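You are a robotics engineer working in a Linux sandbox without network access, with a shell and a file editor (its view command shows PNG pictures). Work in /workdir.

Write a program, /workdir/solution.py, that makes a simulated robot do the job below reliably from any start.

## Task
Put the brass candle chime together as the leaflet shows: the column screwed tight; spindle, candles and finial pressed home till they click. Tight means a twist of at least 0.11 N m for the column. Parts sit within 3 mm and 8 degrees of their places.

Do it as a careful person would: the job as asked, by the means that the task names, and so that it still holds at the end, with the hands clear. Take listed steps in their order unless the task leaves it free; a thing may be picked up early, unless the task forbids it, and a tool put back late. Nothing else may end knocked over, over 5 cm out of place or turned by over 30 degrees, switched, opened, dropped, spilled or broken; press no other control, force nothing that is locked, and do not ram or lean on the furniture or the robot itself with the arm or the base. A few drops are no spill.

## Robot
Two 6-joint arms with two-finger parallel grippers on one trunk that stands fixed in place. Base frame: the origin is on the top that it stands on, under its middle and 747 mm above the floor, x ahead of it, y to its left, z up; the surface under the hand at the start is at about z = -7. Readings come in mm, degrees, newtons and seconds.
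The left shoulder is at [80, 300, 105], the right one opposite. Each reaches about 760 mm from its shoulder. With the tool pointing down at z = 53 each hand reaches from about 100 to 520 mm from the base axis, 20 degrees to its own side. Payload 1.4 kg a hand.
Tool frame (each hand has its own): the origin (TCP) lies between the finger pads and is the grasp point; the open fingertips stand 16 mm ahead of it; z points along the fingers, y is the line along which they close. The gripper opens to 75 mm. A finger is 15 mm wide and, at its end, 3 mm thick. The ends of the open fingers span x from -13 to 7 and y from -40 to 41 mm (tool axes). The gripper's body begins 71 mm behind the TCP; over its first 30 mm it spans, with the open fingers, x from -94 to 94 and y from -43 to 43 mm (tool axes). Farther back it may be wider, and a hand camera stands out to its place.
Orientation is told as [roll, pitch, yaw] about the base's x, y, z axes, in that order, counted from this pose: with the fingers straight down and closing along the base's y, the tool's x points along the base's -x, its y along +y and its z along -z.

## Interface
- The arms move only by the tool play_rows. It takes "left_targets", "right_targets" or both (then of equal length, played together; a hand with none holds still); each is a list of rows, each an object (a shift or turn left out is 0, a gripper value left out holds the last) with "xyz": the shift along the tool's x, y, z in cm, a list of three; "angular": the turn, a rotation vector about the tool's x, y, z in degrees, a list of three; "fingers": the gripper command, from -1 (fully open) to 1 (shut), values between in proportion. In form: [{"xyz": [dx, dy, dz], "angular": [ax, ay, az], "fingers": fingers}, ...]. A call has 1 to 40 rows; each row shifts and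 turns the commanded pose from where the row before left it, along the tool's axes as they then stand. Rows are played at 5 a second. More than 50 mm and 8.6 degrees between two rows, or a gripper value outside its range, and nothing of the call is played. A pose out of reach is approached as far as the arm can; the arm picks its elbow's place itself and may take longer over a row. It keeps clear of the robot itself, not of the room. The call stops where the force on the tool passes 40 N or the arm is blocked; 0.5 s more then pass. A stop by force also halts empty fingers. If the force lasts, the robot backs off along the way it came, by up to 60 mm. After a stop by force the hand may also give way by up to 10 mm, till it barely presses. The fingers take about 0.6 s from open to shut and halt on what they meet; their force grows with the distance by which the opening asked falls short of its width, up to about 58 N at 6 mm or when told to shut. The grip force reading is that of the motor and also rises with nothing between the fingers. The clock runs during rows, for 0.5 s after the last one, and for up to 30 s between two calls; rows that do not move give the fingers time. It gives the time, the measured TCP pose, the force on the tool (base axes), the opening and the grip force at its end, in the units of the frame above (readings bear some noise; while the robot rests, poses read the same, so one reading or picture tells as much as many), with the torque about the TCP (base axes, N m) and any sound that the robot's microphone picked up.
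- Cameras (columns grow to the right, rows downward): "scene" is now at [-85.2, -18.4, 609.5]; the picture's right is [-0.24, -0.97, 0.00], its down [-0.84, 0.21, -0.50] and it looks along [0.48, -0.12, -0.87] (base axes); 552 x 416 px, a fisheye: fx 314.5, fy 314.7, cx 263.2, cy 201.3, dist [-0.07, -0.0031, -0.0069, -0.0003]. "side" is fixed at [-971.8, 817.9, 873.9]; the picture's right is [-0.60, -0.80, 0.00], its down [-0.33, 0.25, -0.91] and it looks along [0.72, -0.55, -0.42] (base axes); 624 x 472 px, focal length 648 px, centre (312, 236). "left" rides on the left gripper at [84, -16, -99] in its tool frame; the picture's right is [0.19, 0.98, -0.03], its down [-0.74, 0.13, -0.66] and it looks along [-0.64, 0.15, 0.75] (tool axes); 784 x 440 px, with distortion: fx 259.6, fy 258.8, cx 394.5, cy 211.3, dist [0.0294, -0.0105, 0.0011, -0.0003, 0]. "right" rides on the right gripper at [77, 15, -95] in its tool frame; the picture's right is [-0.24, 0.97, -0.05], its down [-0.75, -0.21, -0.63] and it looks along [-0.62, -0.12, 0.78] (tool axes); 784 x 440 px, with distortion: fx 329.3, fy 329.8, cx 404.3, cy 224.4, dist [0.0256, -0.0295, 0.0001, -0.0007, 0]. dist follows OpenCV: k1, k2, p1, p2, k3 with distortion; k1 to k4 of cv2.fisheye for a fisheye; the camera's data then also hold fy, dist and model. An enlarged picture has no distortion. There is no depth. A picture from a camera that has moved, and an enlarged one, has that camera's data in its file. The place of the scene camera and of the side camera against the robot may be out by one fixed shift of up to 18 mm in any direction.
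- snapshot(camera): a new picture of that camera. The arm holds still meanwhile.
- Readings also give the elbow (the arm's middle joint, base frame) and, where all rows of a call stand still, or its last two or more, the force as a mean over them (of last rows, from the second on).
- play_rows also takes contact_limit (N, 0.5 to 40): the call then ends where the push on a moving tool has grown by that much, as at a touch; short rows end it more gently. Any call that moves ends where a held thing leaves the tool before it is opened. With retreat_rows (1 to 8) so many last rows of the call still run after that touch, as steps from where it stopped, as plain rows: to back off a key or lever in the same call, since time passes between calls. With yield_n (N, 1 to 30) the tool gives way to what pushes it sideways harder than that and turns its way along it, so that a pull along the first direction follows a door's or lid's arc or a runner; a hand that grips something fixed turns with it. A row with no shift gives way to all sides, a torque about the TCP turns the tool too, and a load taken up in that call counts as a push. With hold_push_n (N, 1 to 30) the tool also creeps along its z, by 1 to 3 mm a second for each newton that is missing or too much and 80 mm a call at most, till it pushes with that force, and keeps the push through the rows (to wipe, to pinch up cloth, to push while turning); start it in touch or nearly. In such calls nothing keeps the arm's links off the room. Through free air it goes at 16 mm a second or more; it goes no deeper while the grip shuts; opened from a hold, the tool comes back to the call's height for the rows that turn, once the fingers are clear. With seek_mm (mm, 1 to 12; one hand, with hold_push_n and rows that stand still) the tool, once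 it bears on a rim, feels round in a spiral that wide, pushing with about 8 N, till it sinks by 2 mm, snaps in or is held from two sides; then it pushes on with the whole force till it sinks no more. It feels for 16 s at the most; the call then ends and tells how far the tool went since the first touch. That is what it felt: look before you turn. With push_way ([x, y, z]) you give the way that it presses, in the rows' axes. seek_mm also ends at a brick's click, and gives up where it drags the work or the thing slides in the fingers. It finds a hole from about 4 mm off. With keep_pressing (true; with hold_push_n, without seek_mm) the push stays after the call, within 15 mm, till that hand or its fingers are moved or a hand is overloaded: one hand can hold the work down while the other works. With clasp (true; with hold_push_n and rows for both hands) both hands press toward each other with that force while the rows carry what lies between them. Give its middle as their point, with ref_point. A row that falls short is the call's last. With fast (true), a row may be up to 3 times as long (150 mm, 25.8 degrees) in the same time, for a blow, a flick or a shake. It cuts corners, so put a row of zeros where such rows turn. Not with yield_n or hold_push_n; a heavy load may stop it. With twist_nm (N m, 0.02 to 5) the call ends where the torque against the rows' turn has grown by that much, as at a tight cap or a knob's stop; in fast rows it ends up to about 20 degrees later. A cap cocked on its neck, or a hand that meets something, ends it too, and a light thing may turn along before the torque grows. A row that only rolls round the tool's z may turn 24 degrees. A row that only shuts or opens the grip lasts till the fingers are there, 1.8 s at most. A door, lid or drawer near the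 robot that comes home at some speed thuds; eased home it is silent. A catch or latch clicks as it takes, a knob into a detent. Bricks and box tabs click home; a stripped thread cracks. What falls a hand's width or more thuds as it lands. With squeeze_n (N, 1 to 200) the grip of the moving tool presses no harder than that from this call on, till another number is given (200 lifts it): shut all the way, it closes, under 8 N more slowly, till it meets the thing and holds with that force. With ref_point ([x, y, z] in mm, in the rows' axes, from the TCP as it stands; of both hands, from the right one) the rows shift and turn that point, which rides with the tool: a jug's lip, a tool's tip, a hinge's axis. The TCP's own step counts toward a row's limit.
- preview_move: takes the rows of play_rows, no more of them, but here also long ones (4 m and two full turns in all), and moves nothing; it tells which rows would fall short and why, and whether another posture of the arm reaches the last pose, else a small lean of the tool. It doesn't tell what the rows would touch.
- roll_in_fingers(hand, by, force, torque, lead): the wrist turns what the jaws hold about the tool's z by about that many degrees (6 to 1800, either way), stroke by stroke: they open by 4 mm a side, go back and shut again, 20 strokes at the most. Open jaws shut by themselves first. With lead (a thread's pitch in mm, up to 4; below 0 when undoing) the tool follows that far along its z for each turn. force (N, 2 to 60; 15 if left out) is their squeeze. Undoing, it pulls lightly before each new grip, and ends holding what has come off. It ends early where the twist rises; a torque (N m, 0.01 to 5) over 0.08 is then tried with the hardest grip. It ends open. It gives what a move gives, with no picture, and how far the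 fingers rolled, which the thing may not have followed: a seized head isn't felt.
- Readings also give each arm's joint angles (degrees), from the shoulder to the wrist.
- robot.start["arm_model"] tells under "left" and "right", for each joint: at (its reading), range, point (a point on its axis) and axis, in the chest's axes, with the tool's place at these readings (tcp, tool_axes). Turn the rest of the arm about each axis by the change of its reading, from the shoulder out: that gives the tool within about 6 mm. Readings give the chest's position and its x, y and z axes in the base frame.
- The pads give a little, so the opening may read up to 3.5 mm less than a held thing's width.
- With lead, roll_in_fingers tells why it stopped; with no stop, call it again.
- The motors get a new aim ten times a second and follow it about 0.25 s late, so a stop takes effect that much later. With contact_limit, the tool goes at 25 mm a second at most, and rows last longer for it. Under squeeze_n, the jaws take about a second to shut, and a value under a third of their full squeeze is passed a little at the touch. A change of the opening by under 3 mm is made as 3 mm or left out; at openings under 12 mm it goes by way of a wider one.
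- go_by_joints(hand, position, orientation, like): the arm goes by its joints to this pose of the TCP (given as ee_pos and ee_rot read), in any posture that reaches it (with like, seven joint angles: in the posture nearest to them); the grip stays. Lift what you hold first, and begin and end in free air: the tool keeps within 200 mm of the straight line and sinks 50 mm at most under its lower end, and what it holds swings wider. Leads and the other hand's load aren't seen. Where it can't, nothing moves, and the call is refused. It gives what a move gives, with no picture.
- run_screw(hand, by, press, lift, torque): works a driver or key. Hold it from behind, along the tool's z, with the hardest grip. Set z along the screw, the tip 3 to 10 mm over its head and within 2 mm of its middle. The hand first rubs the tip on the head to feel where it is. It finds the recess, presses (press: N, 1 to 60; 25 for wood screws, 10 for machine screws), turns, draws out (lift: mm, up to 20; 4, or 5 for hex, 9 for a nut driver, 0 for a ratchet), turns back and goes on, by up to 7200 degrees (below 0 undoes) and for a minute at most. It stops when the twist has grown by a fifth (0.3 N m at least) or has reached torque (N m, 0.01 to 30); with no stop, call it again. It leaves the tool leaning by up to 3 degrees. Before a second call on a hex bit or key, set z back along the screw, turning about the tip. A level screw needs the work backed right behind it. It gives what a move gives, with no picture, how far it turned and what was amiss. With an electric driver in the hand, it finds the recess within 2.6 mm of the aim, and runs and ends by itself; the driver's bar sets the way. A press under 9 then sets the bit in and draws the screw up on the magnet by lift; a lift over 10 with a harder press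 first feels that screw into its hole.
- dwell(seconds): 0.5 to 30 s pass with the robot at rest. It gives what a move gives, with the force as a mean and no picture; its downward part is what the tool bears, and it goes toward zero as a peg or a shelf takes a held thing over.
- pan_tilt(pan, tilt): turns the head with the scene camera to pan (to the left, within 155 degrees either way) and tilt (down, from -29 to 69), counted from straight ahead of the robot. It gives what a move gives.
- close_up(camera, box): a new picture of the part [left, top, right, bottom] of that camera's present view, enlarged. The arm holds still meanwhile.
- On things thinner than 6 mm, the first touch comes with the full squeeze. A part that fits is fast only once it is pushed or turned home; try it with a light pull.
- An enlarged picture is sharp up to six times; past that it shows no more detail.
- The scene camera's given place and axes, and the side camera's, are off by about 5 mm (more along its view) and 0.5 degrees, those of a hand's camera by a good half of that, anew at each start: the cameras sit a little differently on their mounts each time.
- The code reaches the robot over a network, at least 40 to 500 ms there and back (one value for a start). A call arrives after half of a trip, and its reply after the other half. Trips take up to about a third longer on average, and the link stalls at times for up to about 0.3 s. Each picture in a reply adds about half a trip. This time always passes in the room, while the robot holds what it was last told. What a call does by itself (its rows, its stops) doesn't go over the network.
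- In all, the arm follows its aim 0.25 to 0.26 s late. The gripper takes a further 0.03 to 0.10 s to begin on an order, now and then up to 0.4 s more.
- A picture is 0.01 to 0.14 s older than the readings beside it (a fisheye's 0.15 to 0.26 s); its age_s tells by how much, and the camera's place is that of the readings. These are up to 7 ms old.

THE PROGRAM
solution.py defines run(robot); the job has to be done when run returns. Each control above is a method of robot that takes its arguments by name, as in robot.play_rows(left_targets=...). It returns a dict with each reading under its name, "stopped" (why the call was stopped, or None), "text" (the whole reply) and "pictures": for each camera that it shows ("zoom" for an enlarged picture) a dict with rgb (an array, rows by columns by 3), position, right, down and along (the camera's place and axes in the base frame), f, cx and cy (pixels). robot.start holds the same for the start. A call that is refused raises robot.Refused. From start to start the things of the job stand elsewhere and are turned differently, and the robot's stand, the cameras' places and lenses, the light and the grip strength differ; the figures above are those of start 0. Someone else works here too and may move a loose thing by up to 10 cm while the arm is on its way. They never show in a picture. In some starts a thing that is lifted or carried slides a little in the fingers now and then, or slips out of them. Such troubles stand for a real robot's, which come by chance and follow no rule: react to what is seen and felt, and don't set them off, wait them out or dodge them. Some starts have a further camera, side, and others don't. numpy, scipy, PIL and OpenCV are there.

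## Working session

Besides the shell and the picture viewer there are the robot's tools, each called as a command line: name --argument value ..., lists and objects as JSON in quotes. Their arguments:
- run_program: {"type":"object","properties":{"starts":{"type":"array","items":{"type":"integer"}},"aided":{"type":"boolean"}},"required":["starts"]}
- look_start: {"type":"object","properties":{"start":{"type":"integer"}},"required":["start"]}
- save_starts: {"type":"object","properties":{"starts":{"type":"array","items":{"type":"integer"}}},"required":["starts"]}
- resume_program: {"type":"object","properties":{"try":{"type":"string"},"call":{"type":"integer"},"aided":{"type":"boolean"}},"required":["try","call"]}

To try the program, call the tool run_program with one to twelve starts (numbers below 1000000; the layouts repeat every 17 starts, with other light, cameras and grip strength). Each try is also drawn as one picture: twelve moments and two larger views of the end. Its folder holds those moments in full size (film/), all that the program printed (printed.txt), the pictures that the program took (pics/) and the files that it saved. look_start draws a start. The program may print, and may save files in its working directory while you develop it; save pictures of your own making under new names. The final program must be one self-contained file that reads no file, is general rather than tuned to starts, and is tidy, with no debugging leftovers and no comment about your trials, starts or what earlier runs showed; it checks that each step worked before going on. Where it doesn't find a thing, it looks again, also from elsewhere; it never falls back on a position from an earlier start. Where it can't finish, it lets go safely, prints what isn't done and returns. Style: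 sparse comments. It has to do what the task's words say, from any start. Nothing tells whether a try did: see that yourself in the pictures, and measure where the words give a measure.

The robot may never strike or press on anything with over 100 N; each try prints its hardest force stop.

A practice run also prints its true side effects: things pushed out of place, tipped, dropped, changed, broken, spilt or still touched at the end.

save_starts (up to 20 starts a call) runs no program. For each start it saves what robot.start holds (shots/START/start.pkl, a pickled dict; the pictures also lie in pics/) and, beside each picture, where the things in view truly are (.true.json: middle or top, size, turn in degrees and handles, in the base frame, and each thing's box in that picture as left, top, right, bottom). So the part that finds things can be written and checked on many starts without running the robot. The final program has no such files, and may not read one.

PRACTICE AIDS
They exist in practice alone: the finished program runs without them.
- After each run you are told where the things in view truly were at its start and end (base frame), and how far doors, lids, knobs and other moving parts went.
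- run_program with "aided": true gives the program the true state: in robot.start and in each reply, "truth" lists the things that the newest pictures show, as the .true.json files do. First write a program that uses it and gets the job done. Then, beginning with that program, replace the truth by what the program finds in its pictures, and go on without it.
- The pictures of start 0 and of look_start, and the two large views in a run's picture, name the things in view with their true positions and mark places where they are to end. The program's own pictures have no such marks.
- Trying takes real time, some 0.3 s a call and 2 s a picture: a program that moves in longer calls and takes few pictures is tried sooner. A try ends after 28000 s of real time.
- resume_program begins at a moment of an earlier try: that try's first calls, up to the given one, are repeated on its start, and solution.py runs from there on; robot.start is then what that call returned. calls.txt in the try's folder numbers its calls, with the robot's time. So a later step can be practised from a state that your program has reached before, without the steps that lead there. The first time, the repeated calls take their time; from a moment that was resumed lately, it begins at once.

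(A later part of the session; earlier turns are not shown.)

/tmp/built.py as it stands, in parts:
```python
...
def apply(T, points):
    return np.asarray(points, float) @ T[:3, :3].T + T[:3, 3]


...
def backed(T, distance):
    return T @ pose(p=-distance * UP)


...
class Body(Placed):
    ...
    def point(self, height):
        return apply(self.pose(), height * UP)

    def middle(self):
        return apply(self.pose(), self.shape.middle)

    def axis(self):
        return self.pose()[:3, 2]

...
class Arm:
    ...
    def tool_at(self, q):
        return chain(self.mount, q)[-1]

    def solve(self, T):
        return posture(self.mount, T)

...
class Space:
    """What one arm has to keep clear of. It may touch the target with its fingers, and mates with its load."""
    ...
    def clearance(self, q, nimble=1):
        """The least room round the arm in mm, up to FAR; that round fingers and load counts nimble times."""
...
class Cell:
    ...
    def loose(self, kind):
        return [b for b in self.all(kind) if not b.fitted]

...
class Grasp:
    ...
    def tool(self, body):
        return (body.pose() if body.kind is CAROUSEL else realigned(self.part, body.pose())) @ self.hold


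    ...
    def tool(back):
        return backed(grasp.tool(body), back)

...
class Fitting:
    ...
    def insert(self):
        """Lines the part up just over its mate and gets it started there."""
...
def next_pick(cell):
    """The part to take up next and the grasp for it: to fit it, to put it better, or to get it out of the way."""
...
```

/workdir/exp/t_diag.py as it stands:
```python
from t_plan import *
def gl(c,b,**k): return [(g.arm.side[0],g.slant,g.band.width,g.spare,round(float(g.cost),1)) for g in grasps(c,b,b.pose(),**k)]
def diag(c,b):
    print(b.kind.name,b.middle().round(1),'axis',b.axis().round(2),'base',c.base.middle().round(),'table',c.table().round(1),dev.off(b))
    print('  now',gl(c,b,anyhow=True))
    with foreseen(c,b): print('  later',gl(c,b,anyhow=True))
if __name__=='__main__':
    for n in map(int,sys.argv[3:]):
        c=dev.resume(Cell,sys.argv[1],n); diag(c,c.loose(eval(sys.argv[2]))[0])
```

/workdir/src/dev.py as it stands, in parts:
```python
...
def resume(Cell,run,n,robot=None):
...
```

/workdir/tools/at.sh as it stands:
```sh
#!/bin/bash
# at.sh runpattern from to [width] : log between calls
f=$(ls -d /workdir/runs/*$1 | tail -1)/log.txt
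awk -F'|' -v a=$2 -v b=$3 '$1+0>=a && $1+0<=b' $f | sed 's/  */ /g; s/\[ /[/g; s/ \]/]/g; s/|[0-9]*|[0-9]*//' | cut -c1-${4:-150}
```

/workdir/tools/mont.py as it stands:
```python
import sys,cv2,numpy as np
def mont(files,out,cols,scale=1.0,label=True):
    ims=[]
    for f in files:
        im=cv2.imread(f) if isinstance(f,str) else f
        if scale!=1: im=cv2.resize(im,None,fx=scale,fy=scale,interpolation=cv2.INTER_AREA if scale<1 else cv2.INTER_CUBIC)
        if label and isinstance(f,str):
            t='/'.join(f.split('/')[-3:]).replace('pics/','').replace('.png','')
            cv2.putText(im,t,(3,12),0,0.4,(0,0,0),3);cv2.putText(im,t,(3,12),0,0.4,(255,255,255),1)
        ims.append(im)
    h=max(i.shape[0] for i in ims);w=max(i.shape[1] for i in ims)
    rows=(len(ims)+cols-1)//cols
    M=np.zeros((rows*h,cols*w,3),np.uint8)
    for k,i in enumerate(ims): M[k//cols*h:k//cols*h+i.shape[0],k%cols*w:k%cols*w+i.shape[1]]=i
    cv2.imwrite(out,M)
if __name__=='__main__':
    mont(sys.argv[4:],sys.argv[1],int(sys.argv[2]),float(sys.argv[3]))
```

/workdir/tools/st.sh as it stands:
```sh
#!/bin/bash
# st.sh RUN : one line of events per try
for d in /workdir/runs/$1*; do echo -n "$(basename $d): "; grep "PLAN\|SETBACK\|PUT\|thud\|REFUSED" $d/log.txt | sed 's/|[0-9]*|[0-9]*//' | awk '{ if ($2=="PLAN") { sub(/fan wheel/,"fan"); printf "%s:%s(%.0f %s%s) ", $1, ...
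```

run_program --starts '[5,7,9,10,11,14]' --aided true

```text
start 5: the program ran to its end; ended at 1117 s after 663 calls; force stops 0; side effects: chimes candle0 is still touched; picture: runs/039_start5/film.png
truly, at the start (base frame, mm): chime base middle [348.0, -27.0, 48.0], turned 144.0 degrees; boat carousel middle [159.0, -386.0, 41.0], turned 29.0 degrees; fan wheel middle [343.0, -382.0, 18.0], turned 66.0 degrees; bell middle [204.0, 231.0, 13.0], turned -142.0 degrees; bell middle [527.0, 304.0, 13.0], turned -2.0 degrees; column middle [229.0, -158.0, 11.0], turned 95.0 degrees; spindle middle [366.0, -241.0, 63.0], turned -94.0 degrees; finial middle [134.0, -257.0, 8.0], turned 168.0 degrees; chime candle middle [297.0, 233.0, 49.0], turned -37.0 degrees; chime candle middle [377.0, 207.0, 49.0], turned 27.0 degrees; chime candle middle [296.0, 103.0, 49.0], turned 49.0 degrees; chime candle middle [367.0, 117.0, 49.0], turned 29.0 degrees; brass parts board middle [286.0, -316.0, 10.0], turned -94.0 degrees; candle board middle [372.0, 162.0, 10.0], turned -96.0 degrees; leaflet middle [581.0, -70.0, 131.0], turned -99.0 degrees; yellow napkin middle [389.0, 595.0, 14.0], its own corners [[280.0, 653.0, 2.0], [305.0, 563.0, -1.0], [434.0, 493.0, 1.0], [428.0, 649.0, 3.0]], 33% lying open
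truly, at the end (base frame, mm): chime base middle [348.0, -27.0, 48.0], turned 143.0 degrees; boat carousel middle [159.0, -386.0, 41.0], turned 29.0 degrees; fan wheel middle [343.0, -382.0, 18.0], turned 66.0 degrees; bell middle [304.0, 6.0, 84.0], turned -15.0 degrees; bell middle [392.0, -59.0, 84.0], turned -52.0 degrees; column middle [348.0, -27.0, 53.0], turned -21.0 degrees; spindle middle [348.0, -27.0, 135.0], turned -63.0 degrees; finial middle [134.0, -257.0, 8.0], turned 168.0 degrees; chime candle middle [122.0, 628.0, 233.0], turned -62.0 degrees; chime candle middle [287.0, -36.0, 53.0], turned -82.0 degrees; chime candle middle [339.0, 35.0, 53.0], turned -99.0 degrees; chime candle middle [410.0, -17.0, 53.0], turned -5.0 degrees; orange t-shirt middle [142.0, -699.0, 33.0], its own corners (two of the hem, then the upper outer ends) [[96.0, -700.0, 1.0], [136.0, -711.0, -1.0], [180.0, -776.0, -1.0], [133.0, -596.0, -1.0]], the middle of its top edge [197.0, -691.0, 5.0], 20% lying open; yellow napkin middle [389.0, 595.0, 14.0], its own corners [[280.0, 653.0, 2.0], [305.0, 563.0, -1.0], [434.0, 493.0, 1.0], [428.0, 649.0, 3.0]], 33% lying open; brass parts board middle [286.0, -316.0, 10.0], turned -94.0 degrees
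Setback: dropped
Setback: dropped
Setback: there is no place for the candle
Setback: there is no place for the candle
Setback: there is no place for the candle
Setback: there is no place for the candle
Setback: there is no place for the candle
Setback: there is no place for the candle
Setback: there is no place for the candle
Setback: there is no place for the candle
Setback: there is no place for the candle
Setback: there is no place for the candle
Setback: there is no place for the candle
Setback: there is no place for the candle
Setback: there is no place for the candle
Setback: there is no place for the candle
Setback: there is no place for the candle
Setback: there is no place for the candle
Setback: there is no place for the candle
Setback: there is no place for the candle
Setback: there is no place for the candle
Setback: there is no place for the candle
The hands are not clear.
Not fitted: candle, carousel, fan wheel, finial

start 7: the program ran to its end; ended at 1034 s after 710 calls; force stops 0; side effects: chimes candle1 is still touched; picture: runs/039_start7/film.png
truly, at the start (base frame, mm): chime base middle [226.0, -95.0, 48.0], turned 70.0 degrees; boat carousel middle [178.0, -472.0, 46.0], turned 70.0 degrees; fan wheel middle [312.0, -436.0, 18.0], turned -25.0 degrees; bell middle [119.0, 82.0, 13.0], turned -171.0 degrees; bell middle [364.0, -185.0, 13.0], turned -152.0 degrees; column middle [356.0, -278.0, 16.0], turned 4.0 degrees; spindle middle [318.0, -302.0, 63.0], turned -90.0 degrees; finial middle [83.0, -452.0, 7.0], turned -167.0 degrees; chime candle middle [227.0, 134.0, 48.0], turned 153.0 degrees; chime candle middle [285.0, 162.0, 48.0], turned 168.0 degrees; chime candle middle [201.0, 61.0, 48.0], turned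 63.0 degrees; chime candle middle [282.0, 71.0, 48.0], turned -16.0 degrees; leaflet middle [521.0, -144.0, 130.0], turned -93.0 degrees; brass parts board middle [242.0, -381.0, 10.0], turned -90.0 degrees; candle board middle [275.0, 100.0, 10.0], turned -95.0 degrees; yellow napkin middle [294.0, 532.0, 13.0], its own corners [[182.0, 586.0, 2.0], [211.0, 496.0, -2.0], [342.0, 431.0, 1.0], [330.0, 586.0, 2.0]], 33% lying open
truly, at the end (base frame, mm): chime base middle [226.0, -95.0, 48.0], turned 70.0 degrees; boat carousel middle [178.0, -472.0, 46.0], turned 70.0 degrees; fan wheel middle [312.0, -436.0, 18.0], turned -25.0 degrees; bell middle [244.0, -44.0, 84.0], turned -47.0 degrees; bell middle [208.0, -146.0, 84.0], turned -139.0 degrees; column middle [226.0, -95.0, 52.0], turned 134.0 degrees; spindle middle [226.0, -95.0, 134.0], turned -65.0 degrees; finial middle [83.0, -452.0, 7.0], turned -167.0 degrees; chime candle middle [199.0, -39.0, 52.0], turned 18.0 degrees; chime candle middle [111.0, 604.0, 220.0], turned 167.0 degrees; chime candle middle [282.0, -68.0, 52.0], turned -34.0 degrees; chime candle middle [170.0, -122.0, 52.0], turned -43.0 degrees; orange t-shirt middle [92.0, -771.0, 33.0], its own corners (two of the hem, then the upper outer ends) [[46.0, -773.0, 1.0], [86.0, -782.0, -1.0], [132.0, -846.0, -1.0], [79.0, -667.0, -1.0]], the middle of its top edge [146.0, -760.0, 4.0], 20% lying open; yellow napkin middle [294.0, 532.0, 13.0], its own corners [[182.0, 586.0, 2.0], [211.0, 496.0, -2.0], [342.0, 431.0, 1.0], [330.0, 586.0, 2.0]], 33% lying open; brass parts board middle [242.0, -381.0, 10.0], turned -90.0 degrees
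Setback: dropped
Setback: dropped
Setback: there is no place for the candle
Setback: there is no place for the candle
Setback: there is no place for the candle
Setback: there is no place for the candle
Setback: there is no place for the candle
Setback: there is no place for the candle
Setback: there is no place for the candle
Setback: there is no place for the candle
Setback: there is no place for the candle
Setback: there is no place for the candle
Setback: there is no place for the candle
Setback: there is no place for the candle
Setback: there is no place for the candle
Setback: there is no place for the candle
Setback: there is no place for the candle
Setback: there is no place for the candle
Setback: there is no place for the candle
Setback: there is no place for the candle
Setback: there is no place for the candle
Setback: there is no place for the candle
The hands are not clear.
Not fitted: candle, carousel, fan wheel, finial

start 9: the program ran to its end; ended at 1868 s after 1027 calls; force stops 0; side effects: none; picture: runs/039_start9/film.png
truly, at the start (base frame, mm): chime base middle [410.0, -234.0, 42.0], turned -94.0 degrees; boat carousel middle [125.0, -440.0, 32.0], turned -139.0 degrees; fan wheel middle [431.0, -496.0, 12.0], turned -109.0 degrees; bell middle [386.0, -78.0, 7.0], turned 46.0 degrees; bell middle [292.0, 196.0, 7.0], turned 82.0 degrees; column middle [214.0, -379.0, 7.0], turned 95.0 degrees; spindle middle [443.0, -381.0, 57.0], turned -79.0 degrees; finial middle [391.0, -368.0, 9.0], turned 172.0 degrees; chime candle middle [249.0, 44.0, 42.0], turned -25.0 degrees; chime candle middle [320.0, 45.0, 42.0], turned -129.0 degrees; chime candle middle [295.0, -56.0, 42.0], turned 65.0 degrees; chime candle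 middle [346.0, -17.0, 42.0], turned -133.0 degrees; brass parts board middle [384.0, -474.0, 4.0], turned -79.0 degrees; yellow napkin middle [243.0, 422.0, 7.0], its own corners [[121.0, 447.0, -4.0], [171.0, 367.0, -8.0], [315.0, 336.0, -5.0], [265.0, 484.0, -4.0]], 33% lying open; leaflet middle [610.0, -184.0, 124.0], turned -80.0 degrees; candle board middle [330.0, 25.0, 4.0], turned -70.0 degrees
truly, at the end (base frame, mm): chime base middle [412.0, -231.0, 42.0], turned -97.0 degrees; boat carousel middle [411.0, -232.0, 107.0], turned -156.0 degrees; fan wheel middle [412.0, -232.0, 159.0], turned -68.0 degrees; bell middle [418.0, -178.0, 78.0], turned 42.0 degrees; bell middle [405.0, -285.0, 78.0], turned 66.0 degrees; column middle [412.0, -231.0, 46.0], turned 160.0 degrees; spindle middle [412.0, -231.0, 128.0], turned -176.0 degrees; finial middle [412.0, -231.0, 191.0], turned -92.0 degrees; chime candle middle [373.0, -182.0, 46.0], turned 33.0 degrees; chime candle middle [460.0, -193.0, 46.0], turned 84.0 degrees; chime candle middle [363.0, -270.0, 46.0], turned 44.0 degrees; chime candle middle [450.0, -280.0, 46.0], turned 74.0 degrees; yellow napkin middle [243.0, 422.0, 7.0], its own corners [[121.0, 447.0, -4.0], [171.0, 367.0, -8.0], [315.0, 336.0, -5.0], [265.0, 484.0, -4.0]], 33% lying open; brass parts board middle [384.0, -474.0, 4.0], turned -79.0 degrees; orange t-shirt middle [366.0, -890.0, 27.0], its own corners (two of the hem, then the upper outer ends) [[322.0, -904.0, -5.0], [364.0, -903.0, -7.0], [424.0, -953.0, -7.0], [329.0, -793.0, -7.0]], the middle of its top edge [416.0, -867.0, -2.0], 20% lying open
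Setback: dropped
Setback: the spindle is not where it was
Setback: the spindle is not where it was
Setback: something has been moved
Setback: the spindle is not where it was
Setback: no clear way for the right arm
Setback: no clear way for the right arm
Setback: no clear way for the right arm
Setback: no clear way for the right arm
Setback: the spindle is not where it was
Setback: dropped
The chime is put together.

start 10: the program ran to its end; ended at 1529 s after 649 calls; force stops 0; side effects: none; picture: runs/039_start10/film.png
truly, at the start (base frame, mm): chime base middle [257.0, -62.0, 42.0], turned -82.0 degrees; boat carousel middle [152.0, -398.0, 37.0], turned -48.0 degrees; fan wheel middle [332.0, -346.0, 12.0], turned -23.0 degrees; bell middle [196.0, 136.0, 15.0], turned -90.0 degrees; bell middle [182.0, 67.0, 11.0], turned 126.0 degrees; column middle [331.0, -517.0, 4.0], turned -157.0 degrees; spindle middle [358.0, -234.0, 57.0], turned -91.0 degrees; finial middle [217.0, -197.0, 9.0], turned 135.0 degrees; chime candle middle [220.0, 211.0, 42.0], turned 119.0 degrees; chime candle middle [325.0, 198.0, 42.0], turned 11.0 degrees; chime candle middle [232.0, 95.0, 42.0], turned -173.0 degrees; chime candle middle [303.0, 111.0, 42.0], turned 24.0 degrees; brass parts board middle [281.0, -312.0, 4.0], turned -91.0 degrees; candle board middle [305.0, 156.0, 4.0], turned -92.0 degrees; leaflet middle [542.0, -125.0, 124.0], turned -92.0 degrees; yellow napkin middle [301.0, 582.0, 7.0], its own corners [[188.0, 634.0, -4.0], [219.0, 545.0, -8.0], [352.0, 483.0, -6.0], [336.0, 638.0, -4.0]], 33% lying open
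truly, at the end (base frame, mm): chime base middle [257.0, -61.0, 42.0], turned -82.0 degrees; boat carousel middle [152.0, -398.0, 37.0], turned -48.0 degrees; fan wheel middle [332.0, -346.0, 12.0], turned -23.0 degrees; bell middle [61.0, 42.0, 3.0], turned 129.0 degrees; bell middle [251.0, -8.0, 78.0], turned 140.0 degrees; column middle [257.0, -61.0, 46.0], turned -155.0 degrees; spindle middle [257.0, -61.0, 128.0], turned 133.0 degrees; finial middle [461.0, -501.0, 1.0], turned 52.0 degrees; chime candle middle [220.0, 211.0, 42.0], turned 119.0 degrees; chime candle middle [325.0, 198.0, 42.0], turned 11.0 degrees; chime candle middle [232.0, 95.0, 42.0], turned -173.0 degrees; chime candle middle [303.0, 111.0, 42.0], turned 24.0 degrees; orange t-shirt middle [132.0, -725.0, 27.0], its own corners (two of the hem, then the upper outer ends) [[86.0, -728.0, -5.0], [126.0, -737.0, -7.0], [174.0, -799.0, -7.0], [116.0, -622.0, -7.0]], the middle of its top edge [186.0, -713.0, -2.0], 20% lying open; yellow napkin middle [301.0, 582.0, 7.0], its own corners [[188.0, 634.0, -4.0], [219.0, 545.0, -8.0], [352.0, 483.0, -6.0], [336.0, 638.0, -4.0]], 33% lying open; brass parts board middle [281.0, -312.0, 4.0], turned -91.0 degrees
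Setback: the bell is not where it was
Setback: dropped
Setback: the left arm fell short
Setback: the left arm fell short
Setback: the left arm fell short
Setback: the left arm fell short
Setback: the left arm fell short
Setback: the left arm fell short
Setback: the left arm fell short
Setback: the left arm fell short
Setback: the left arm fell short
Setback: the left arm fell short
Setback: the left arm fell short
Setback: the fingers did not get round the bell
Setback: the fingers did not get round the bell
Setback: the fingers did not get round the bell
Setback: the fingers did not get round the bell
Setback: the fingers did not get round the bell
Not fitted: bell, candle, candle, candle, candle, carousel, fan wheel, finial

start 11: the program ran to its end; ended at 1565 s after 903 calls; force stops 0; side effects: none; picture: runs/039_start11/film.png
truly, at the start (base frame, mm): chime base middle [346.0, 13.0, 42.0], turned 179.0 degrees; boat carousel middle [189.0, -253.0, 40.0], turned 114.0 degrees; fan wheel middle [317.0, -285.0, 12.0], turned -12.0 degrees; bell middle [402.0, 436.0, 7.0], turned 92.0 degrees; bell middle [191.0, 7.0, 7.0], turned 145.0 degrees; column middle [114.0, -94.0, 5.0], turned -36.0 degrees; spindle middle [361.0, -173.0, 57.0], turned -103.0 degrees; finial middle [241.0, -61.0, 2.0], turned 163.0 degrees; chime candle middle [314.0, 320.0, 43.0], turned -58.0 degrees; chime candle middle [392.0, 288.0, 43.0], turned 102.0 degrees; chime candle middle [326.0, 220.0, 43.0], turned -125.0 degrees; chime candle middle [394.0, 228.0, 43.0], turned -17.0 degrees; candle board middle [402.0, 253.0, 4.0], turned -99.0 degrees; brass parts board middle [270.0, -235.0, 4.0], turned -103.0 degrees; leaflet middle [556.0, -85.0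, 125.0], turned -105.0 degrees; yellow napkin middle [493.0, 649.0, 8.0], its own corners [[393.0, 723.0, -3.0], [405.0, 630.0, -7.0], [522.0, 541.0, -5.0], [539.0, 697.0, -3.0]], 33% lying open
truly, at the end (base frame, mm): chime base middle [346.0, 14.0, 42.0], turned 179.0 degrees; boat carousel middle [345.0, 14.0, 108.0], turned 43.0 degrees; fan wheel middle [346.0, 14.0, 160.0], turned 111.0 degrees; bell middle [292.0, 15.0, 78.0], turned 6.0 degrees; bell middle [400.0, 14.0, 78.0], turned 53.0 degrees; column middle [346.0, 14.0, 47.0], turned -168.0 degrees; spindle middle [346.0, 14.0, 129.0], turned 104.0 degrees; finial middle [346.0, 14.0, 192.0], turned -157.0 degrees; chime candle middle [303.0, 59.0, 47.0], turned 93.0 degrees; chime candle middle [391.0, 58.0, 47.0], turned 62.0 degrees; chime candle middle [301.0, -29.0, 47.0], turned 64.0 degrees; chime candle middle [389.0, -30.0, 47.0], turned -11.0 degrees; orange t-shirt middle [57.0, -594.0, 28.0], its own corners (two of the hem, then the upper outer ends) [[11.0, -588.0, -5.0], [49.0, -605.0, -6.0], [83.0, -675.0, -7.0], [63.0, -490.0, -7.0]], the middle of its top edge [112.0, -594.0, -1.0], 20% lying open; yellow napkin middle [493.0, 649.0, 8.0], its own corners [[393.0, 723.0, -3.0], [405.0, 630.0, -7.0], [522.0, 541.0, -5.0], [539.0, 697.0, -3.0]], 33% lying open
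Setback: dropped
Setback: dropped
Setback: the finial was not seen at its place
The chime is put together.

start 14: the program ran to its end; ended at 1276 s after 732 calls; force stops 0; side effects: none; picture: runs/039_start14/film.png
truly, at the start (base frame, mm): chime base middle [317.0, -4.0, 43.0], turned -95.0 degrees; boat carousel middle [156.0, -96.0, 33.0], turned -51.0 degrees; fan wheel middle [442.0, -259.0, 13.0], turned -2.0 degrees; bell middle [370.0, 339.0, 16.0], turned -166.0 degrees; bell middle [170.0, 232.0, 8.0], turned 101.0 degrees; column middle [390.0, -385.0, 9.0], turned -28.0 degrees; spindle middle [448.0, -144.0, 58.0], turned -81.0 degrees; finial middle [505.0, -98.0, 3.0], turned -5.0 degrees; chime candle middle [237.0, 287.0, 44.0], turned 65.0 degrees; chime candle middle [294.0, 315.0, 44.0], turned 149.0 degrees; chime candle middle [253.0, 199.0, 44.0], turned 166.0 degrees; chime candle middle [332.0, 187.0, 44.0], turned 120.0 degrees; brass parts board middle [387.0, -235.0, 5.0], turned -81.0 degrees; candle board middle [314.0, 256.0, 5.0], turned -79.0 degrees; leaflet middle [609.0, 58.0, 126.0], turned -83.0 degrees; orange t-shirt middle [337.0, -654.0, 29.0], its own corners (two of the hem, then the upper outer ends) [[293.0, -667.0, -4.0], [334.0, -667.0, -5.0], [393.0, -718.0, -6.0], [301.0, -556.0, -6.0]], the middle of its top edge [387.0, -632.0, 0.0], 20% lying open
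truly, at the end (base frame, mm): chime base middle [317.0, -5.0, 43.0], turned -98.0 degrees; boat carousel middle [317.0, -5.0, 109.0], turned -43.0 degrees; fan wheel middle [318.0, -5.0, 161.0], turned 7.0 degrees; bell middle [324.0, 49.0, 79.0], turned 140.0 degrees; bell middle [310.0, -58.0, 79.0], turned 23.0 degrees; column middle [317.0, -5.0, 48.0], turned 166.0 degrees; spindle middle [317.0, -5.0, 130.0], turned 92.0 degrees; finial middle [317.0, -5.0, 193.0], turned 126.0 degrees; chime candle middle [367.0, 33.0, 48.0], turned 123.0 degrees; chime candle middle [280.0, 45.0, 48.0], turned -35.0 degrees; chime candle middle [268.0, -43.0, 48.0], turned 24.0 degrees; chime candle middle [355.0, -54.0, 48.0], turned 150.0 degrees; yellow napkin middle [242.0, 660.0, 9.0], its own corners [[121.0, 689.0, -2.0], [169.0, 607.0, -6.0], [312.0, 573.0, -4.0], [265.0, 722.0, -2.0]], 33% lying open; orange t-shirt middle [337.0, -654.0, 29.0], its own corners (two of the hem, then the upper outer ends) [[293.0, -667.0, -4.0], [334.0, -667.0, -5.0], [393.0, -718.0, -6.0], [301.0, -556.0, -6.0]], the middle of its top edge [387.0, -632.0, 0.0], 20% lying open
The chime is put together.
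```

```bash
cd /workdir; tools/st.sh 039 | sed 's/\[[0-9]*  there is no place for candle\] //g; s/  */ /g' | cut -c1-900; for s in 5 7; do n=$(grep "no place" runs/039_start$s/log.txt | head -1 | cut -d'|' -f1); tools/at.sh 039_start$s $((n-16)) $n | grep -v "settle\|sight"; done
```

```text
039_start10: 64:fin(-1 r-72) 76:PUT-finial 93:col(10 r72) 278:bel(-1 l-112) [283 bell is not where it was] 290:spi(5 r-24) 337:bel(1 l-12) [351 dropped] 358:bel(1 l0) 404:bel(35 l-124) [409 left arm fell short] 416:bel(40 l-124) [423 left arm fell short] 429:bel(47 l-124) [435 left arm fell short] 441:bel(53 l-124) [448 left arm fell short] 454:bel(57 l-124) [460 left arm fell short] 466:bel(62 l-124) [468 left arm fell short] [469 left arm fell short] 475:bel(62 l-124) [481 left arm fell short] 487:bel(68 l-124) [493 left arm fell short] 499:bel(73 l-124) [507 left arm fell short] 513:bel(79 l-124) [521 left arm fell short] 527:bel(84 l-124) [546 fingers did not get round bell] 552:bel(89 l-124) [571 fingers did not get round bell] 577:bel(94 l-124) [596 fingers did not get round bell] 602:bel(99 l-124) [621 fingers did not get round bell] 627:bel(104 l-124) [646 fingers did not get rou
039_start11: 57:col(3 l-46) 274:spi(5 r-12) [289 dropped] 306:spi(18 r-54) 357:bel(1 l-12) 402:bel(2 l-12) 453:can(2 l0) 508:can(2 l0) 559:can(2 l12) 639:can(4 l24) 686:car(3 l46) [711 dropped] 722:car(18 r-82) 737:PUT-carousel 753:car(14 r90) 794:fan(2 r36) 840:fin(14 r90) [867 finial was not seen at its place] 903|2304|109
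039_start14: 59:col(7 r62) 246:spi(5 r-24) 296:bel(1 l-12) 346:bel(3 l-24) 391:can(2 l0) 443:can(2 l0) 496:can(3 l0) 553:can(4 l24) 599:car(2 l36) 646:fan(2 r36) 689:fin(20 r-46) 732|1756|67
039_start5: 58:col(8 r-46) 238:spi(5 r-24) 292:bel(1 l-12) [305 dropped] 311:bel(1 l-12) 367:bel(4 l-36) 411:can(2 l0) [426 dropped] 432:can(2 l0) 481:can(3 l12) 522:can(4 l24) 574:can(27 l-90) 663|1382|77
039_start7: 66:col(10 r-36) 245:spi(5 r-24) 294:bel(1 r-12) [311 dropped] 318:bel(2 l-12) 361:bel(14 l-72) 375:PUT-bell 391:bel(2 l-24) 440:can(2 l0) [461 dropped] 467:can(2 l0) 521:can(3 l0) 568:can(2 r12) 622:can(25 l-90) 710|1336|80
039_start9: 62:col(14 r-90) 74:PUT-column 91:col(4 r-46) 279:spi(5 r-24) [294 dropped] 301:spi(16 r82) [305 spindle is not where it was] 313:spi(21 r82) [317 spindle is not where it was] 325:spi(25 r-90) [331 something has been moved] 339:spi(27 r82) [343 spindle is not where it was] 351:spi(26 r-82) 366:PUT-spindle 386:spi(10 r-46) [387 no clear way for right arm] 393:spi(11 r-46) [394 no clear way for right arm] 400:spi(11 r-46) [401 no clear way for right arm] 407:spi(11 r-54) [408 no clear way for right arm] 415:spi(11 r-54) [419 spindle is not where it was] 427:spi(13 r-46) 478:bel(4 r36) 526:bel(2 r12) 577:can(3 r-12) [592 dropped] 598:can(2 r12) 662:can(2 r0) 715:can(3 r12) 774:can(114 l-46) 788:PUT-candle 804:can(12 l-46) 816:PUT-candle 832:can(2 r12) 883:car(3 r24) 930:fan(1 r24) 985:fin(10 r62) 1027|2668|144
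574 CHECKPOINT next candle
574 PLAN candle 27.33 left -90 12 16 4.53 off [-2.6 -0.6 0.2] tilt 90/90
584 grasp miss [-0.32 -0.59 0.23]
585 closed 10.70 12 [0.4 -0.7 1.2]
587 in hand [-0.3 -0.19 -0.22 0.01 0.15 0.2] 10.70
587 SETBACK there is no place for the candle
622 CHECKPOINT next candle
622 PLAN candle 25.43 left -90 12 16 3.85 off [2.1 -2.5 -0.6] tilt 92/90
631 grasp miss [-0.07 0.54 -0.59]
632 closed 10.90 12 [0. 0.2 0.6]
634 in hand [-0.4 -0.04 -0.18 0.01 0.43 0.21] 10.90
634 SETBACK there is no place for the candle
```

```bash
cd /workdir && tools/at.sh 039_start9 301 343 | grep -v "settle\|candid\|CHECK" | cut -c1-110; tools/at.sh 039_start9 415 427 | grep -v "settle\|candid\|CHECK"| cut -c1-110; echo; tools/at.sh 039_start11 858 875 | grep -v "settle\|candid\|CHECK" | grep "fin\|meas"; echo; grep "identify.*bell" runs/039_start10/log.txt | head -8 | cut -c1-120; tools/at.sh 039_start10 404 410 400 | grep -v "sight"
```

```text
301 identify #179 s/spin:0.85(216,1.00) 0.66 0.71 0.53 off [-0.5 1.7 1.3] tilt 90/93
301 PLAN spindle 15.63 right 82 14 16 4.79 off [-0.5 1.7 1.3] tilt 90/93
304 sight #180 r/spin:0.45(213,1.00) [2.1 -2.4 -3.] [2.7 2.2 2.5] 0.00
304 sight #181 r/spin:0.46(214,1.00) [1.4 -2. -3.7] [2.7 2.2 2.5] 0.00
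305 identify #182 r/spin:0.53(211,1.00) 0.53 0.37 0.53 off [-1.7 -1.7 3.3] tilt 97/93
305 identify #183 r/spin:0.52(214,1.00) 0.53 0.40 0.52 off [0.2 -0.4 1.4] tilt 93/93
305 SETBACK the spindle is not where it was
310 sight #194 s/bell:0.51(192,1.00) [-0.1 -0.1 -0.2] [0.9 0.8 1.2] 0.00
311 sight #196 s/bell:0.52(195,1.00) [0.7 -0.6 -1.] [1.8 0.8 2.2] 0.00
312 sight #199 s/bell:0.54(197,1.00) [-4.2 0.6 5.1] [1.8 0.8 2.2] 0.00
313 identify #200 s/spin:0.85(217,1.00) 0.63 0.66 0.54 off [-0.1 1.4 1.] tilt 91/93
313 PLAN spindle 21.36 right 82 14 16 10.51 off [-0.1 1.5 1.1] tilt 91/93
316 sight #201 r/spin:0.46(213,1.00) [1.1 -2.1 -0.8] [2.7 2.2 2.5] 0.00
316 sight #202 r/spin:0.47(214,1.00) [0.5 -2.6 -2.7] [2.7 2.2 2.5] 0.00
317 identify #203 r/spin:0.45(213,1.00) 0.55 0.30 0.54 off [0.8 -0.3 1.] tilt 92/93
317 identify #204 r/spin:0.36(212,1.00) 0.48 0.44 0.70 off [-0.2 -0.3 0.1] tilt 93/93
317 identify #205 r/spin:0.52(174,1.00) 0.42 0.32 0.33 off [-40.2 -14. 48.1] tilt 4/93
317 SETBACK the spindle is not where it was
322 sight #216 s/bell:0.51(191,1.00) [-0.8 -0.6 1.] [0.9 0.8 1.1] 0.00
323 sight #218 s/bell:0.54(198,1.00) [-0.8 -0.1 0.9] [1.4 0.7 1.7] 0.00
325 identify #222 s/spin:0.84(216,1.00) 0.64 0.64 0.53 off [-0.4 1.7 1.4] tilt 90/93
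325 PLAN spindle 24.78 right -90 14 16 6.19 off [-0.4 1.7 1.4] tilt 90/93
328 sight #223 r/spin:0.68(175,0.92) [5. -0.4 6.6] [2.4 2.5 2.5] 0.28
328 sight #224 r/spin:0.51(179,0.91) [2.4 0.3 3.9] [2.4 2.5 2.5] 0.00
329 identify #225 r/spin:0.59(184,0.95) 0.57 0.47 0.73 off [-0.4 -1.3 -1.8] tilt 97/93
330 sight #226 r/parto:1.00(95,0.32) [1.8 -2. 3.2] [2.1 2.4 2.2] 0.00
330 sight #227 r/carol:0.67(92,0.22) [0.6 -0.3 0.2] [0.7 0.7 0.8] 0.00
330 sight #228 r/spin:0.53(191,1.00) [1.3 1.7 1.9] [1. 0.8 1.5] 0.00
331 sight #229 r/spin:0.54(181,0.96) [0.1 1.6 0.4] [1. 0.8 1.5] 0.00
331 sight #230 r/spin:0.52(185,0.96) [0.3 -0.1 0.1] [1. 0.8 1.5] 0.00
331 sight #231 r/spin:0.54(183,0.96) [0.5 -0.1 0.6] [1. 0.8 1.5] 0.00
331 SETBACK something has been moved
336 sight #242 s/bell:0.46(191,1.00) [-0.2 -0.3 -0.6] [0.9 0.8 1.1] 0.00
337 sight #244 s/bell:0.55(197,1.00) [0.1 0. -0.2] [1.2 0.7 1.5] 0.00
339 identify #248 s/spin:0.85(210,1.00) 0.66 0.68 0.52 off [-0.1 1.2 0.8] tilt 92/93
339 PLAN spindle 26.92 right 82 14 16 16.10 off [0.1 1. 0.6] tilt 92/93
342 sight #249 r/spin:0.46(214,1.00) [0.3 -1.6 -2.] [2.7 2.2 2.5] 0.00
342 sight #250 r/spin:0.70(212,1.00) [-1.7 -0.5 1.6] [2.7 2.2 2.5] 0.00
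343 SETBACK the spindle is not where it was
415 sight #362 s/spin:0.64(197,1.00) [-0.1 0.1 0.2] [1.6 1. 2.6] 0.00
415 PLAN spindle 10.54 right -54 14 16 4.57 off [0.7 0.1 0.5] tilt 94/93
418 sight #363 r/spin:0.59(180,1.00) [3.5 0.7 -3.2] [2.3 2.2 2.9] 0.00
418 sight #364 r/spin:0.59(179,1.00) [3.1 0.1 -2.4] [2.3 2.2 2.9] 0.00
419 identify #365 r/spin:0.95(118,0.56) 0.76 0.77 0.74 off [174.2 31.2 11.8] tilt 94/93
419 SETBACK the spindle is not where it was
424 sight #376 s/bell:0.52(191,1.00) [-0.8 -0.6 0.8] [0.8 0.7 0.9] 0.00
425 sight #379 s/spin:0.07(209,0.96) [-13.1 -4.9 -1.1] [5.1 2.4 2.5] 0.28
426 sight #380 s/spin:0.11(184,0.91) [9.6 2.3 2.3] [5.1 2.4 2.5] 0.00
426 sight #381 s/spin:0.18(200,1.00) [43.9 6.2 14.7] [5.1 2.4 2.5] 1.00
426 sight #382 s/spin:0.30(186,0.94) [39.5 -5.3 15.8] [5.1 2.4 2.5] 1.00
427 identify #383 s/spin:0.66(197,1.00) 0.52 0.50 0.57 off [1.1 -0. 0.3] tilt 93/93
427 PLAN spindle 12.92 right -46 14 16 7.76 off [1.1 -0. 0.3] tilt 93/93

860 sight #628 r/fini:0.80(161,0.85)
860 sight #629 s/fini:0.68(101,0.56)
860 sight #630 l/fini:0.40(112,0.79) [-0.3 -1. -0.7] [0.8 0.8 0.8] 0.00
860 measured 3 [-1.58 2.26 212.65] true r2 h213 y-85 t1
867 sight #638 r/fini:0.63(103,0.54)
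867 sight #639 s/fini:0.46(99,0.55)
867 sight #640 l/fini:0.30(137,0.83) [-0. -0.2 -0.2] [0.8 0.8 0.8] 0.00
867 sight #641 r/fini:0.62(103,0.54)
867 sight #642 s/fini:0.47(99,0.55)
867 sight #643 l/fini:0.30(136,0.82) [-0. -0.2 -0.2] [0.8 0.8 0.8] 0.00
867 sight #644 r/fini:0.61(103,0.54)
867 sight #645 s/fini:0.42(101,0.56)
867 sight #646 l/fini:0.38(138,0.84) [0. -0. -0.2] [1.2 5. 5.1] 0.00
867 sight #647 r/fini:0.61(102,0.54)
867 sight #648 s/fini:0.44(100,0.56)
867 sight #649 l/fini:0.39(138,0.84) [0. -0.2 -0.3] [1.2 5. 5.1] 0.00
867 SETBACK the finial was not seen at its place
875 sight #654 r/fini:0.84(161,0.85) [0.2 -0.7 -0.3] [1.2 5.3 5.4] 0.00

19|60|16   identify #14 s/bell:0.78(198,1.00) 0.73 0.79 0.71 off [-7.6  7.9  7. ] tilt 0/0
20|61|17   identify #15 s/bell:0.70(201,1.00) 0.64 0.73 0.55 off [-7.9  6.6  7.6] tilt 12/14
278|676|43   identify #167 s/bell:0.67(200,1.00) 0.62 0.70 0.56 off [-0.9 -0.4  0.5] tilt 12/14
283|693|46   identify #170 l/bell:0.88(169,0.85) 0.77 0.84 0.59 off [-0.1 -0.   0.2] tilt 13/14
358|867|53   identify #266 s/bell:0.62(185,0.88) 0.50 0.55 0.49 off [-1.   1.   1.1] tilt 117/116
358|867|53   identify #267 s/bell:0.71(181,0.88) 0.49 0.64 0.49 off [-1.   1.   1.1] tilt 117/116
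420|1012|69   identify #332 l/bell:0.64(203,1.00) 0.52 0.64 0.55 off [-1.5 -0.6 -3.2] tilt 109/116
420|1012|69   identify #333 l/bell:0.73(205,1.00) 0.52 0.64 0.53 off [-1.8  1.6  0.9] tilt 117/116
404 CHECKPOINT next bell
404 PLAN bell 34.97 left -124 37.50 16 7.30 off [-1.2 1. 1.] tilt 117/116
409 >> play_rows None [left hand out of reach, approached as far as the arm can: row 4 (row 4: the arm would meet the robot's body; short by 6.0 mm and 0.0 degrees)]
409 SETBACK the left arm fell short
```

```bash
cd /workdir && python3 tools/mont.py /tmp/m.png 3 0.66 runs/039_start9/dbg/{0180,0204,0229,0363,0365,0194}.jpg runs/039_start11/dbg/{0638,0639,0640}.jpg; grep "bell" runs/039_start10/log.txt | awk -F'|' '$1>270 && $1<284' | cut -c1-140
```

```text
275|671|41   sight #161 s/bell:0.30(201,1.00) [-0.5  0.5 -0.8] [0.7 0.7 0.8] 0.00
276|672|41   sight #162 s/bell:0.33(201,1.00) [-1.2  0.5  0.6] [0.7 0.7 0.8] 0.00
276|672|41   sight #163 s/bell:0.33(201,1.00) [-1.2  0.5  0.6] [0.7 0.7 0.8] 0.00
276|672|41   sight #164 s/bell:0.33(201,1.00) [-1.2  0.5  0.6] [0.7 0.7 0.8] 0.00
277|674|42 candidate bell 0.53 [183.38  67.33   2.31]
278|676|43   identify #167 s/bell:0.67(200,1.00) 0.62 0.70 0.56 off [-0.9 -0.4  0.5] tilt 12/14
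278|680|46 PLAN bell -1 left -112 37.50 16 2.53 off [ 1.8  1.1 -2.3] tilt 137/14
282|692|46   sight #168 l/bell:0.11(152,1.00) [-6.5  4.2 -5.5] [2.3 2.1 2.7] 0.25
282|692|46   sight #169 l/bell:0.17(154,1.00) [-7.1  3.3 -6.1] [2.3 2.1 2.7] 0.37
283|693|46   identify #170 l/bell:0.88(169,0.85) 0.77 0.84 0.59 off [-0.1 -0.   0.2] tilt 13/14
283|693|46 SETBACK the bell is not where it was
```

View /tmp/m.png

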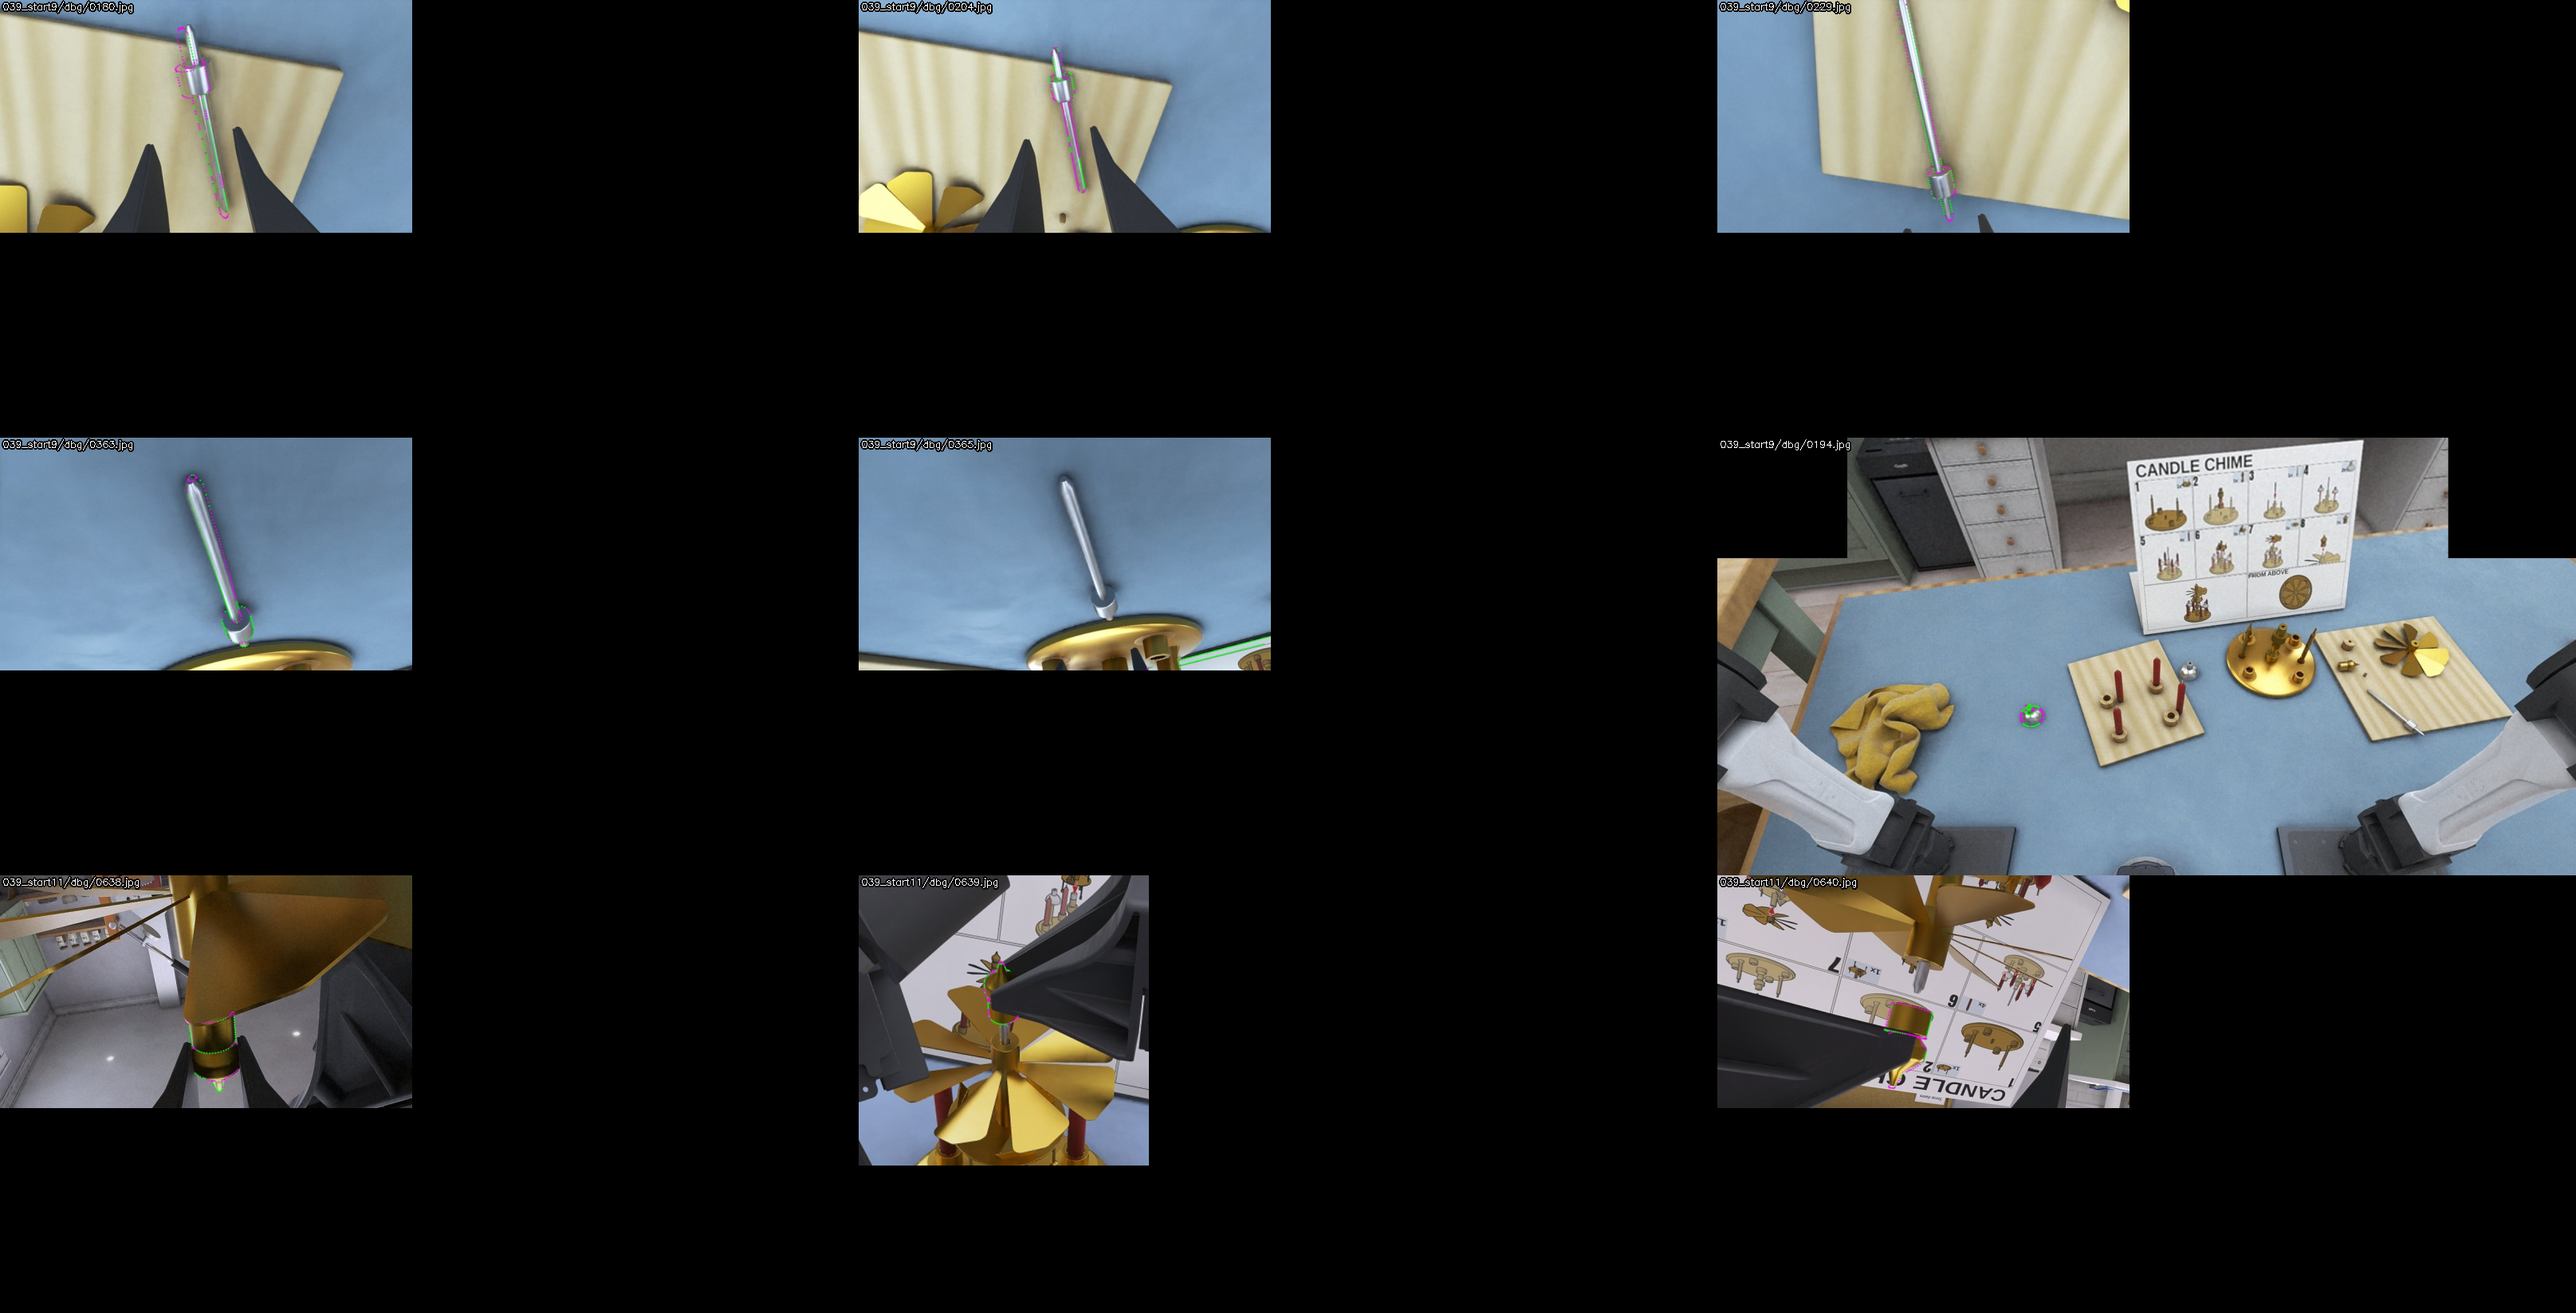

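```bash
cd /workdir/exp && cat > /tmp/t.py <<'EOF'
import sys; sys.path.insert(0,'/workdir/exp')
from t_diag import *
c=dev.resume(Cell,'039_start9',386); b,g=next_pick(c); a=g.arm; print(b.middle(),b.axis(),g.slant,g.cost)
a.opening=g.band.width+g.spare; q=a.solve(backed(g.tool(b),HOVER)); print(q,Space(c,a).clearance(q),Space(c,a,b).clearance(q),Space(c,a,b,alone=True).clearance(q,3))
print(apply(inv(a.tool_at(q)),b.point(114)))
c=dev.resume(Cell,'039_start10',404); b=c.loose(BELL)[0]; diag(c,b)
EOF
python3 /tmp/t.py; cd ..; grep "grasp miss" runs/039_start10/log.txt | tail -4; tools/at.sh 039_start10 530 546 200 | grep -v "sight" | head -8; tools/at.sh 039_start9 774 832 | grep -v "sight\|settle\|candid"
```

```text
[ 260.9  -181.97   -2.83] [-0.97  0.24 -0.05] -46 5.158982028689966
[ 56.82 -24.91  57.68  37.53 -43.73  62.61] 14.599771499633789 14.599771499633789 14.599771499633789
[65.58  0.    7.56]
bell [59.8 43.   4. ] axis [-0.86  0.24 -0.45] base [257. -61.  42.] table -8.3 off [-1.2  1.   1. ] tilt 117/116
  now [('l', -124, 37.5, 16, 7.3), ('r', -124, 37.5, 16, 5.1)]
  later [('l', -124, 37.5, 16, 7.3), ('r', -124, 37.5, 16, 5.1)]
621|1630|148 grasp miss [14.07 23.99 16.5 ]
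638|1687|155 grasp miss [14.06 23.92 15.86]
642|1696|155 grasp miss [14.83 24.39 16.59]
646|1704|155 grasp miss [14.62 23.75 16.12]
532 settle [0.29 -28.95 32.67] [0.93 -0.72 4. -3.96 1.28 1.25]
533 settle [6.16 -21.34 18.81] [1. -0.45 4. -4. 1.3 1.42]
538 grasp miss [13.26 21.19 15.48]
542 grasp miss [13.05 22.21 16.28]
546 grasp miss [13.37 22.11 16.15]
546 SETBACK the fingers did not get round the bell
774 CHECKPOINT next candle
774 PLAN candle 113.84 left -46 12 16 6.52 off [0.1 4. -0.4] tilt 90/90
783 grasp miss [-1.33 -2.09 0.18]
785 grasp miss [-0.16 -0.85 -0.13]
786 closed 10.80 12 [0.5 0.1 -1.1]
788 in hand [-0.6 -0.06 0.42 -0.06 -0.09 -0.29] 10.80
788 PUT candle [277.46 -221.91 -2.53] [-0.38 0.92 0.]
794 down -3 [0.79 -0.56 1.96 -0.45 -0.17 0.08] [-0.2 -1.1 0.2]
795 down -7 [1.2 -0.45 1.77 -0.45 -0.17 0.08] [0.3 -0.8 1.]
797 opened [-0.21 -0.51 0.18] [0.2 0.5 0.1]
799 stands True off [-0.1 6. 0.3] tilt 90/90
804 CHECKPOINT next candle
804 PLAN candle 12.14 left -46 12 16 6.03 off [0.2 5.9 -0.2] tilt 90/90
813 grasp miss [-0.39 -0.26 0.8]
814 closed 10.80 12 [0.6 -0.1 -0.1]
816 in hand [-0.04 -0.27 -0.1 -0.02 -0.02 -0.08] 10.80
816 PUT candle [159.99 -79.98 -8.39] [0. 0. 1.]
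822 down -3 [-0.37 -1.79 2.51 -0.54 -0.01 0.07] [-0.6 0.3 1.4]
823 down -7 [-0.85 -4.16 2.36 -1.6 -0.07 -0.07] [0.2 -0.3 2.5]
825 opened [-0.26 1.03 -1.29] [0.5 -0.7 -0.7]
827 stands True off [1.8 0.9 5.1] tilt 0/1
832 CHECKPOINT next candle
832 PLAN candle 1.89 right 12 12 16 0.15 off [2.7 0.6 3.] tilt 0/0
```

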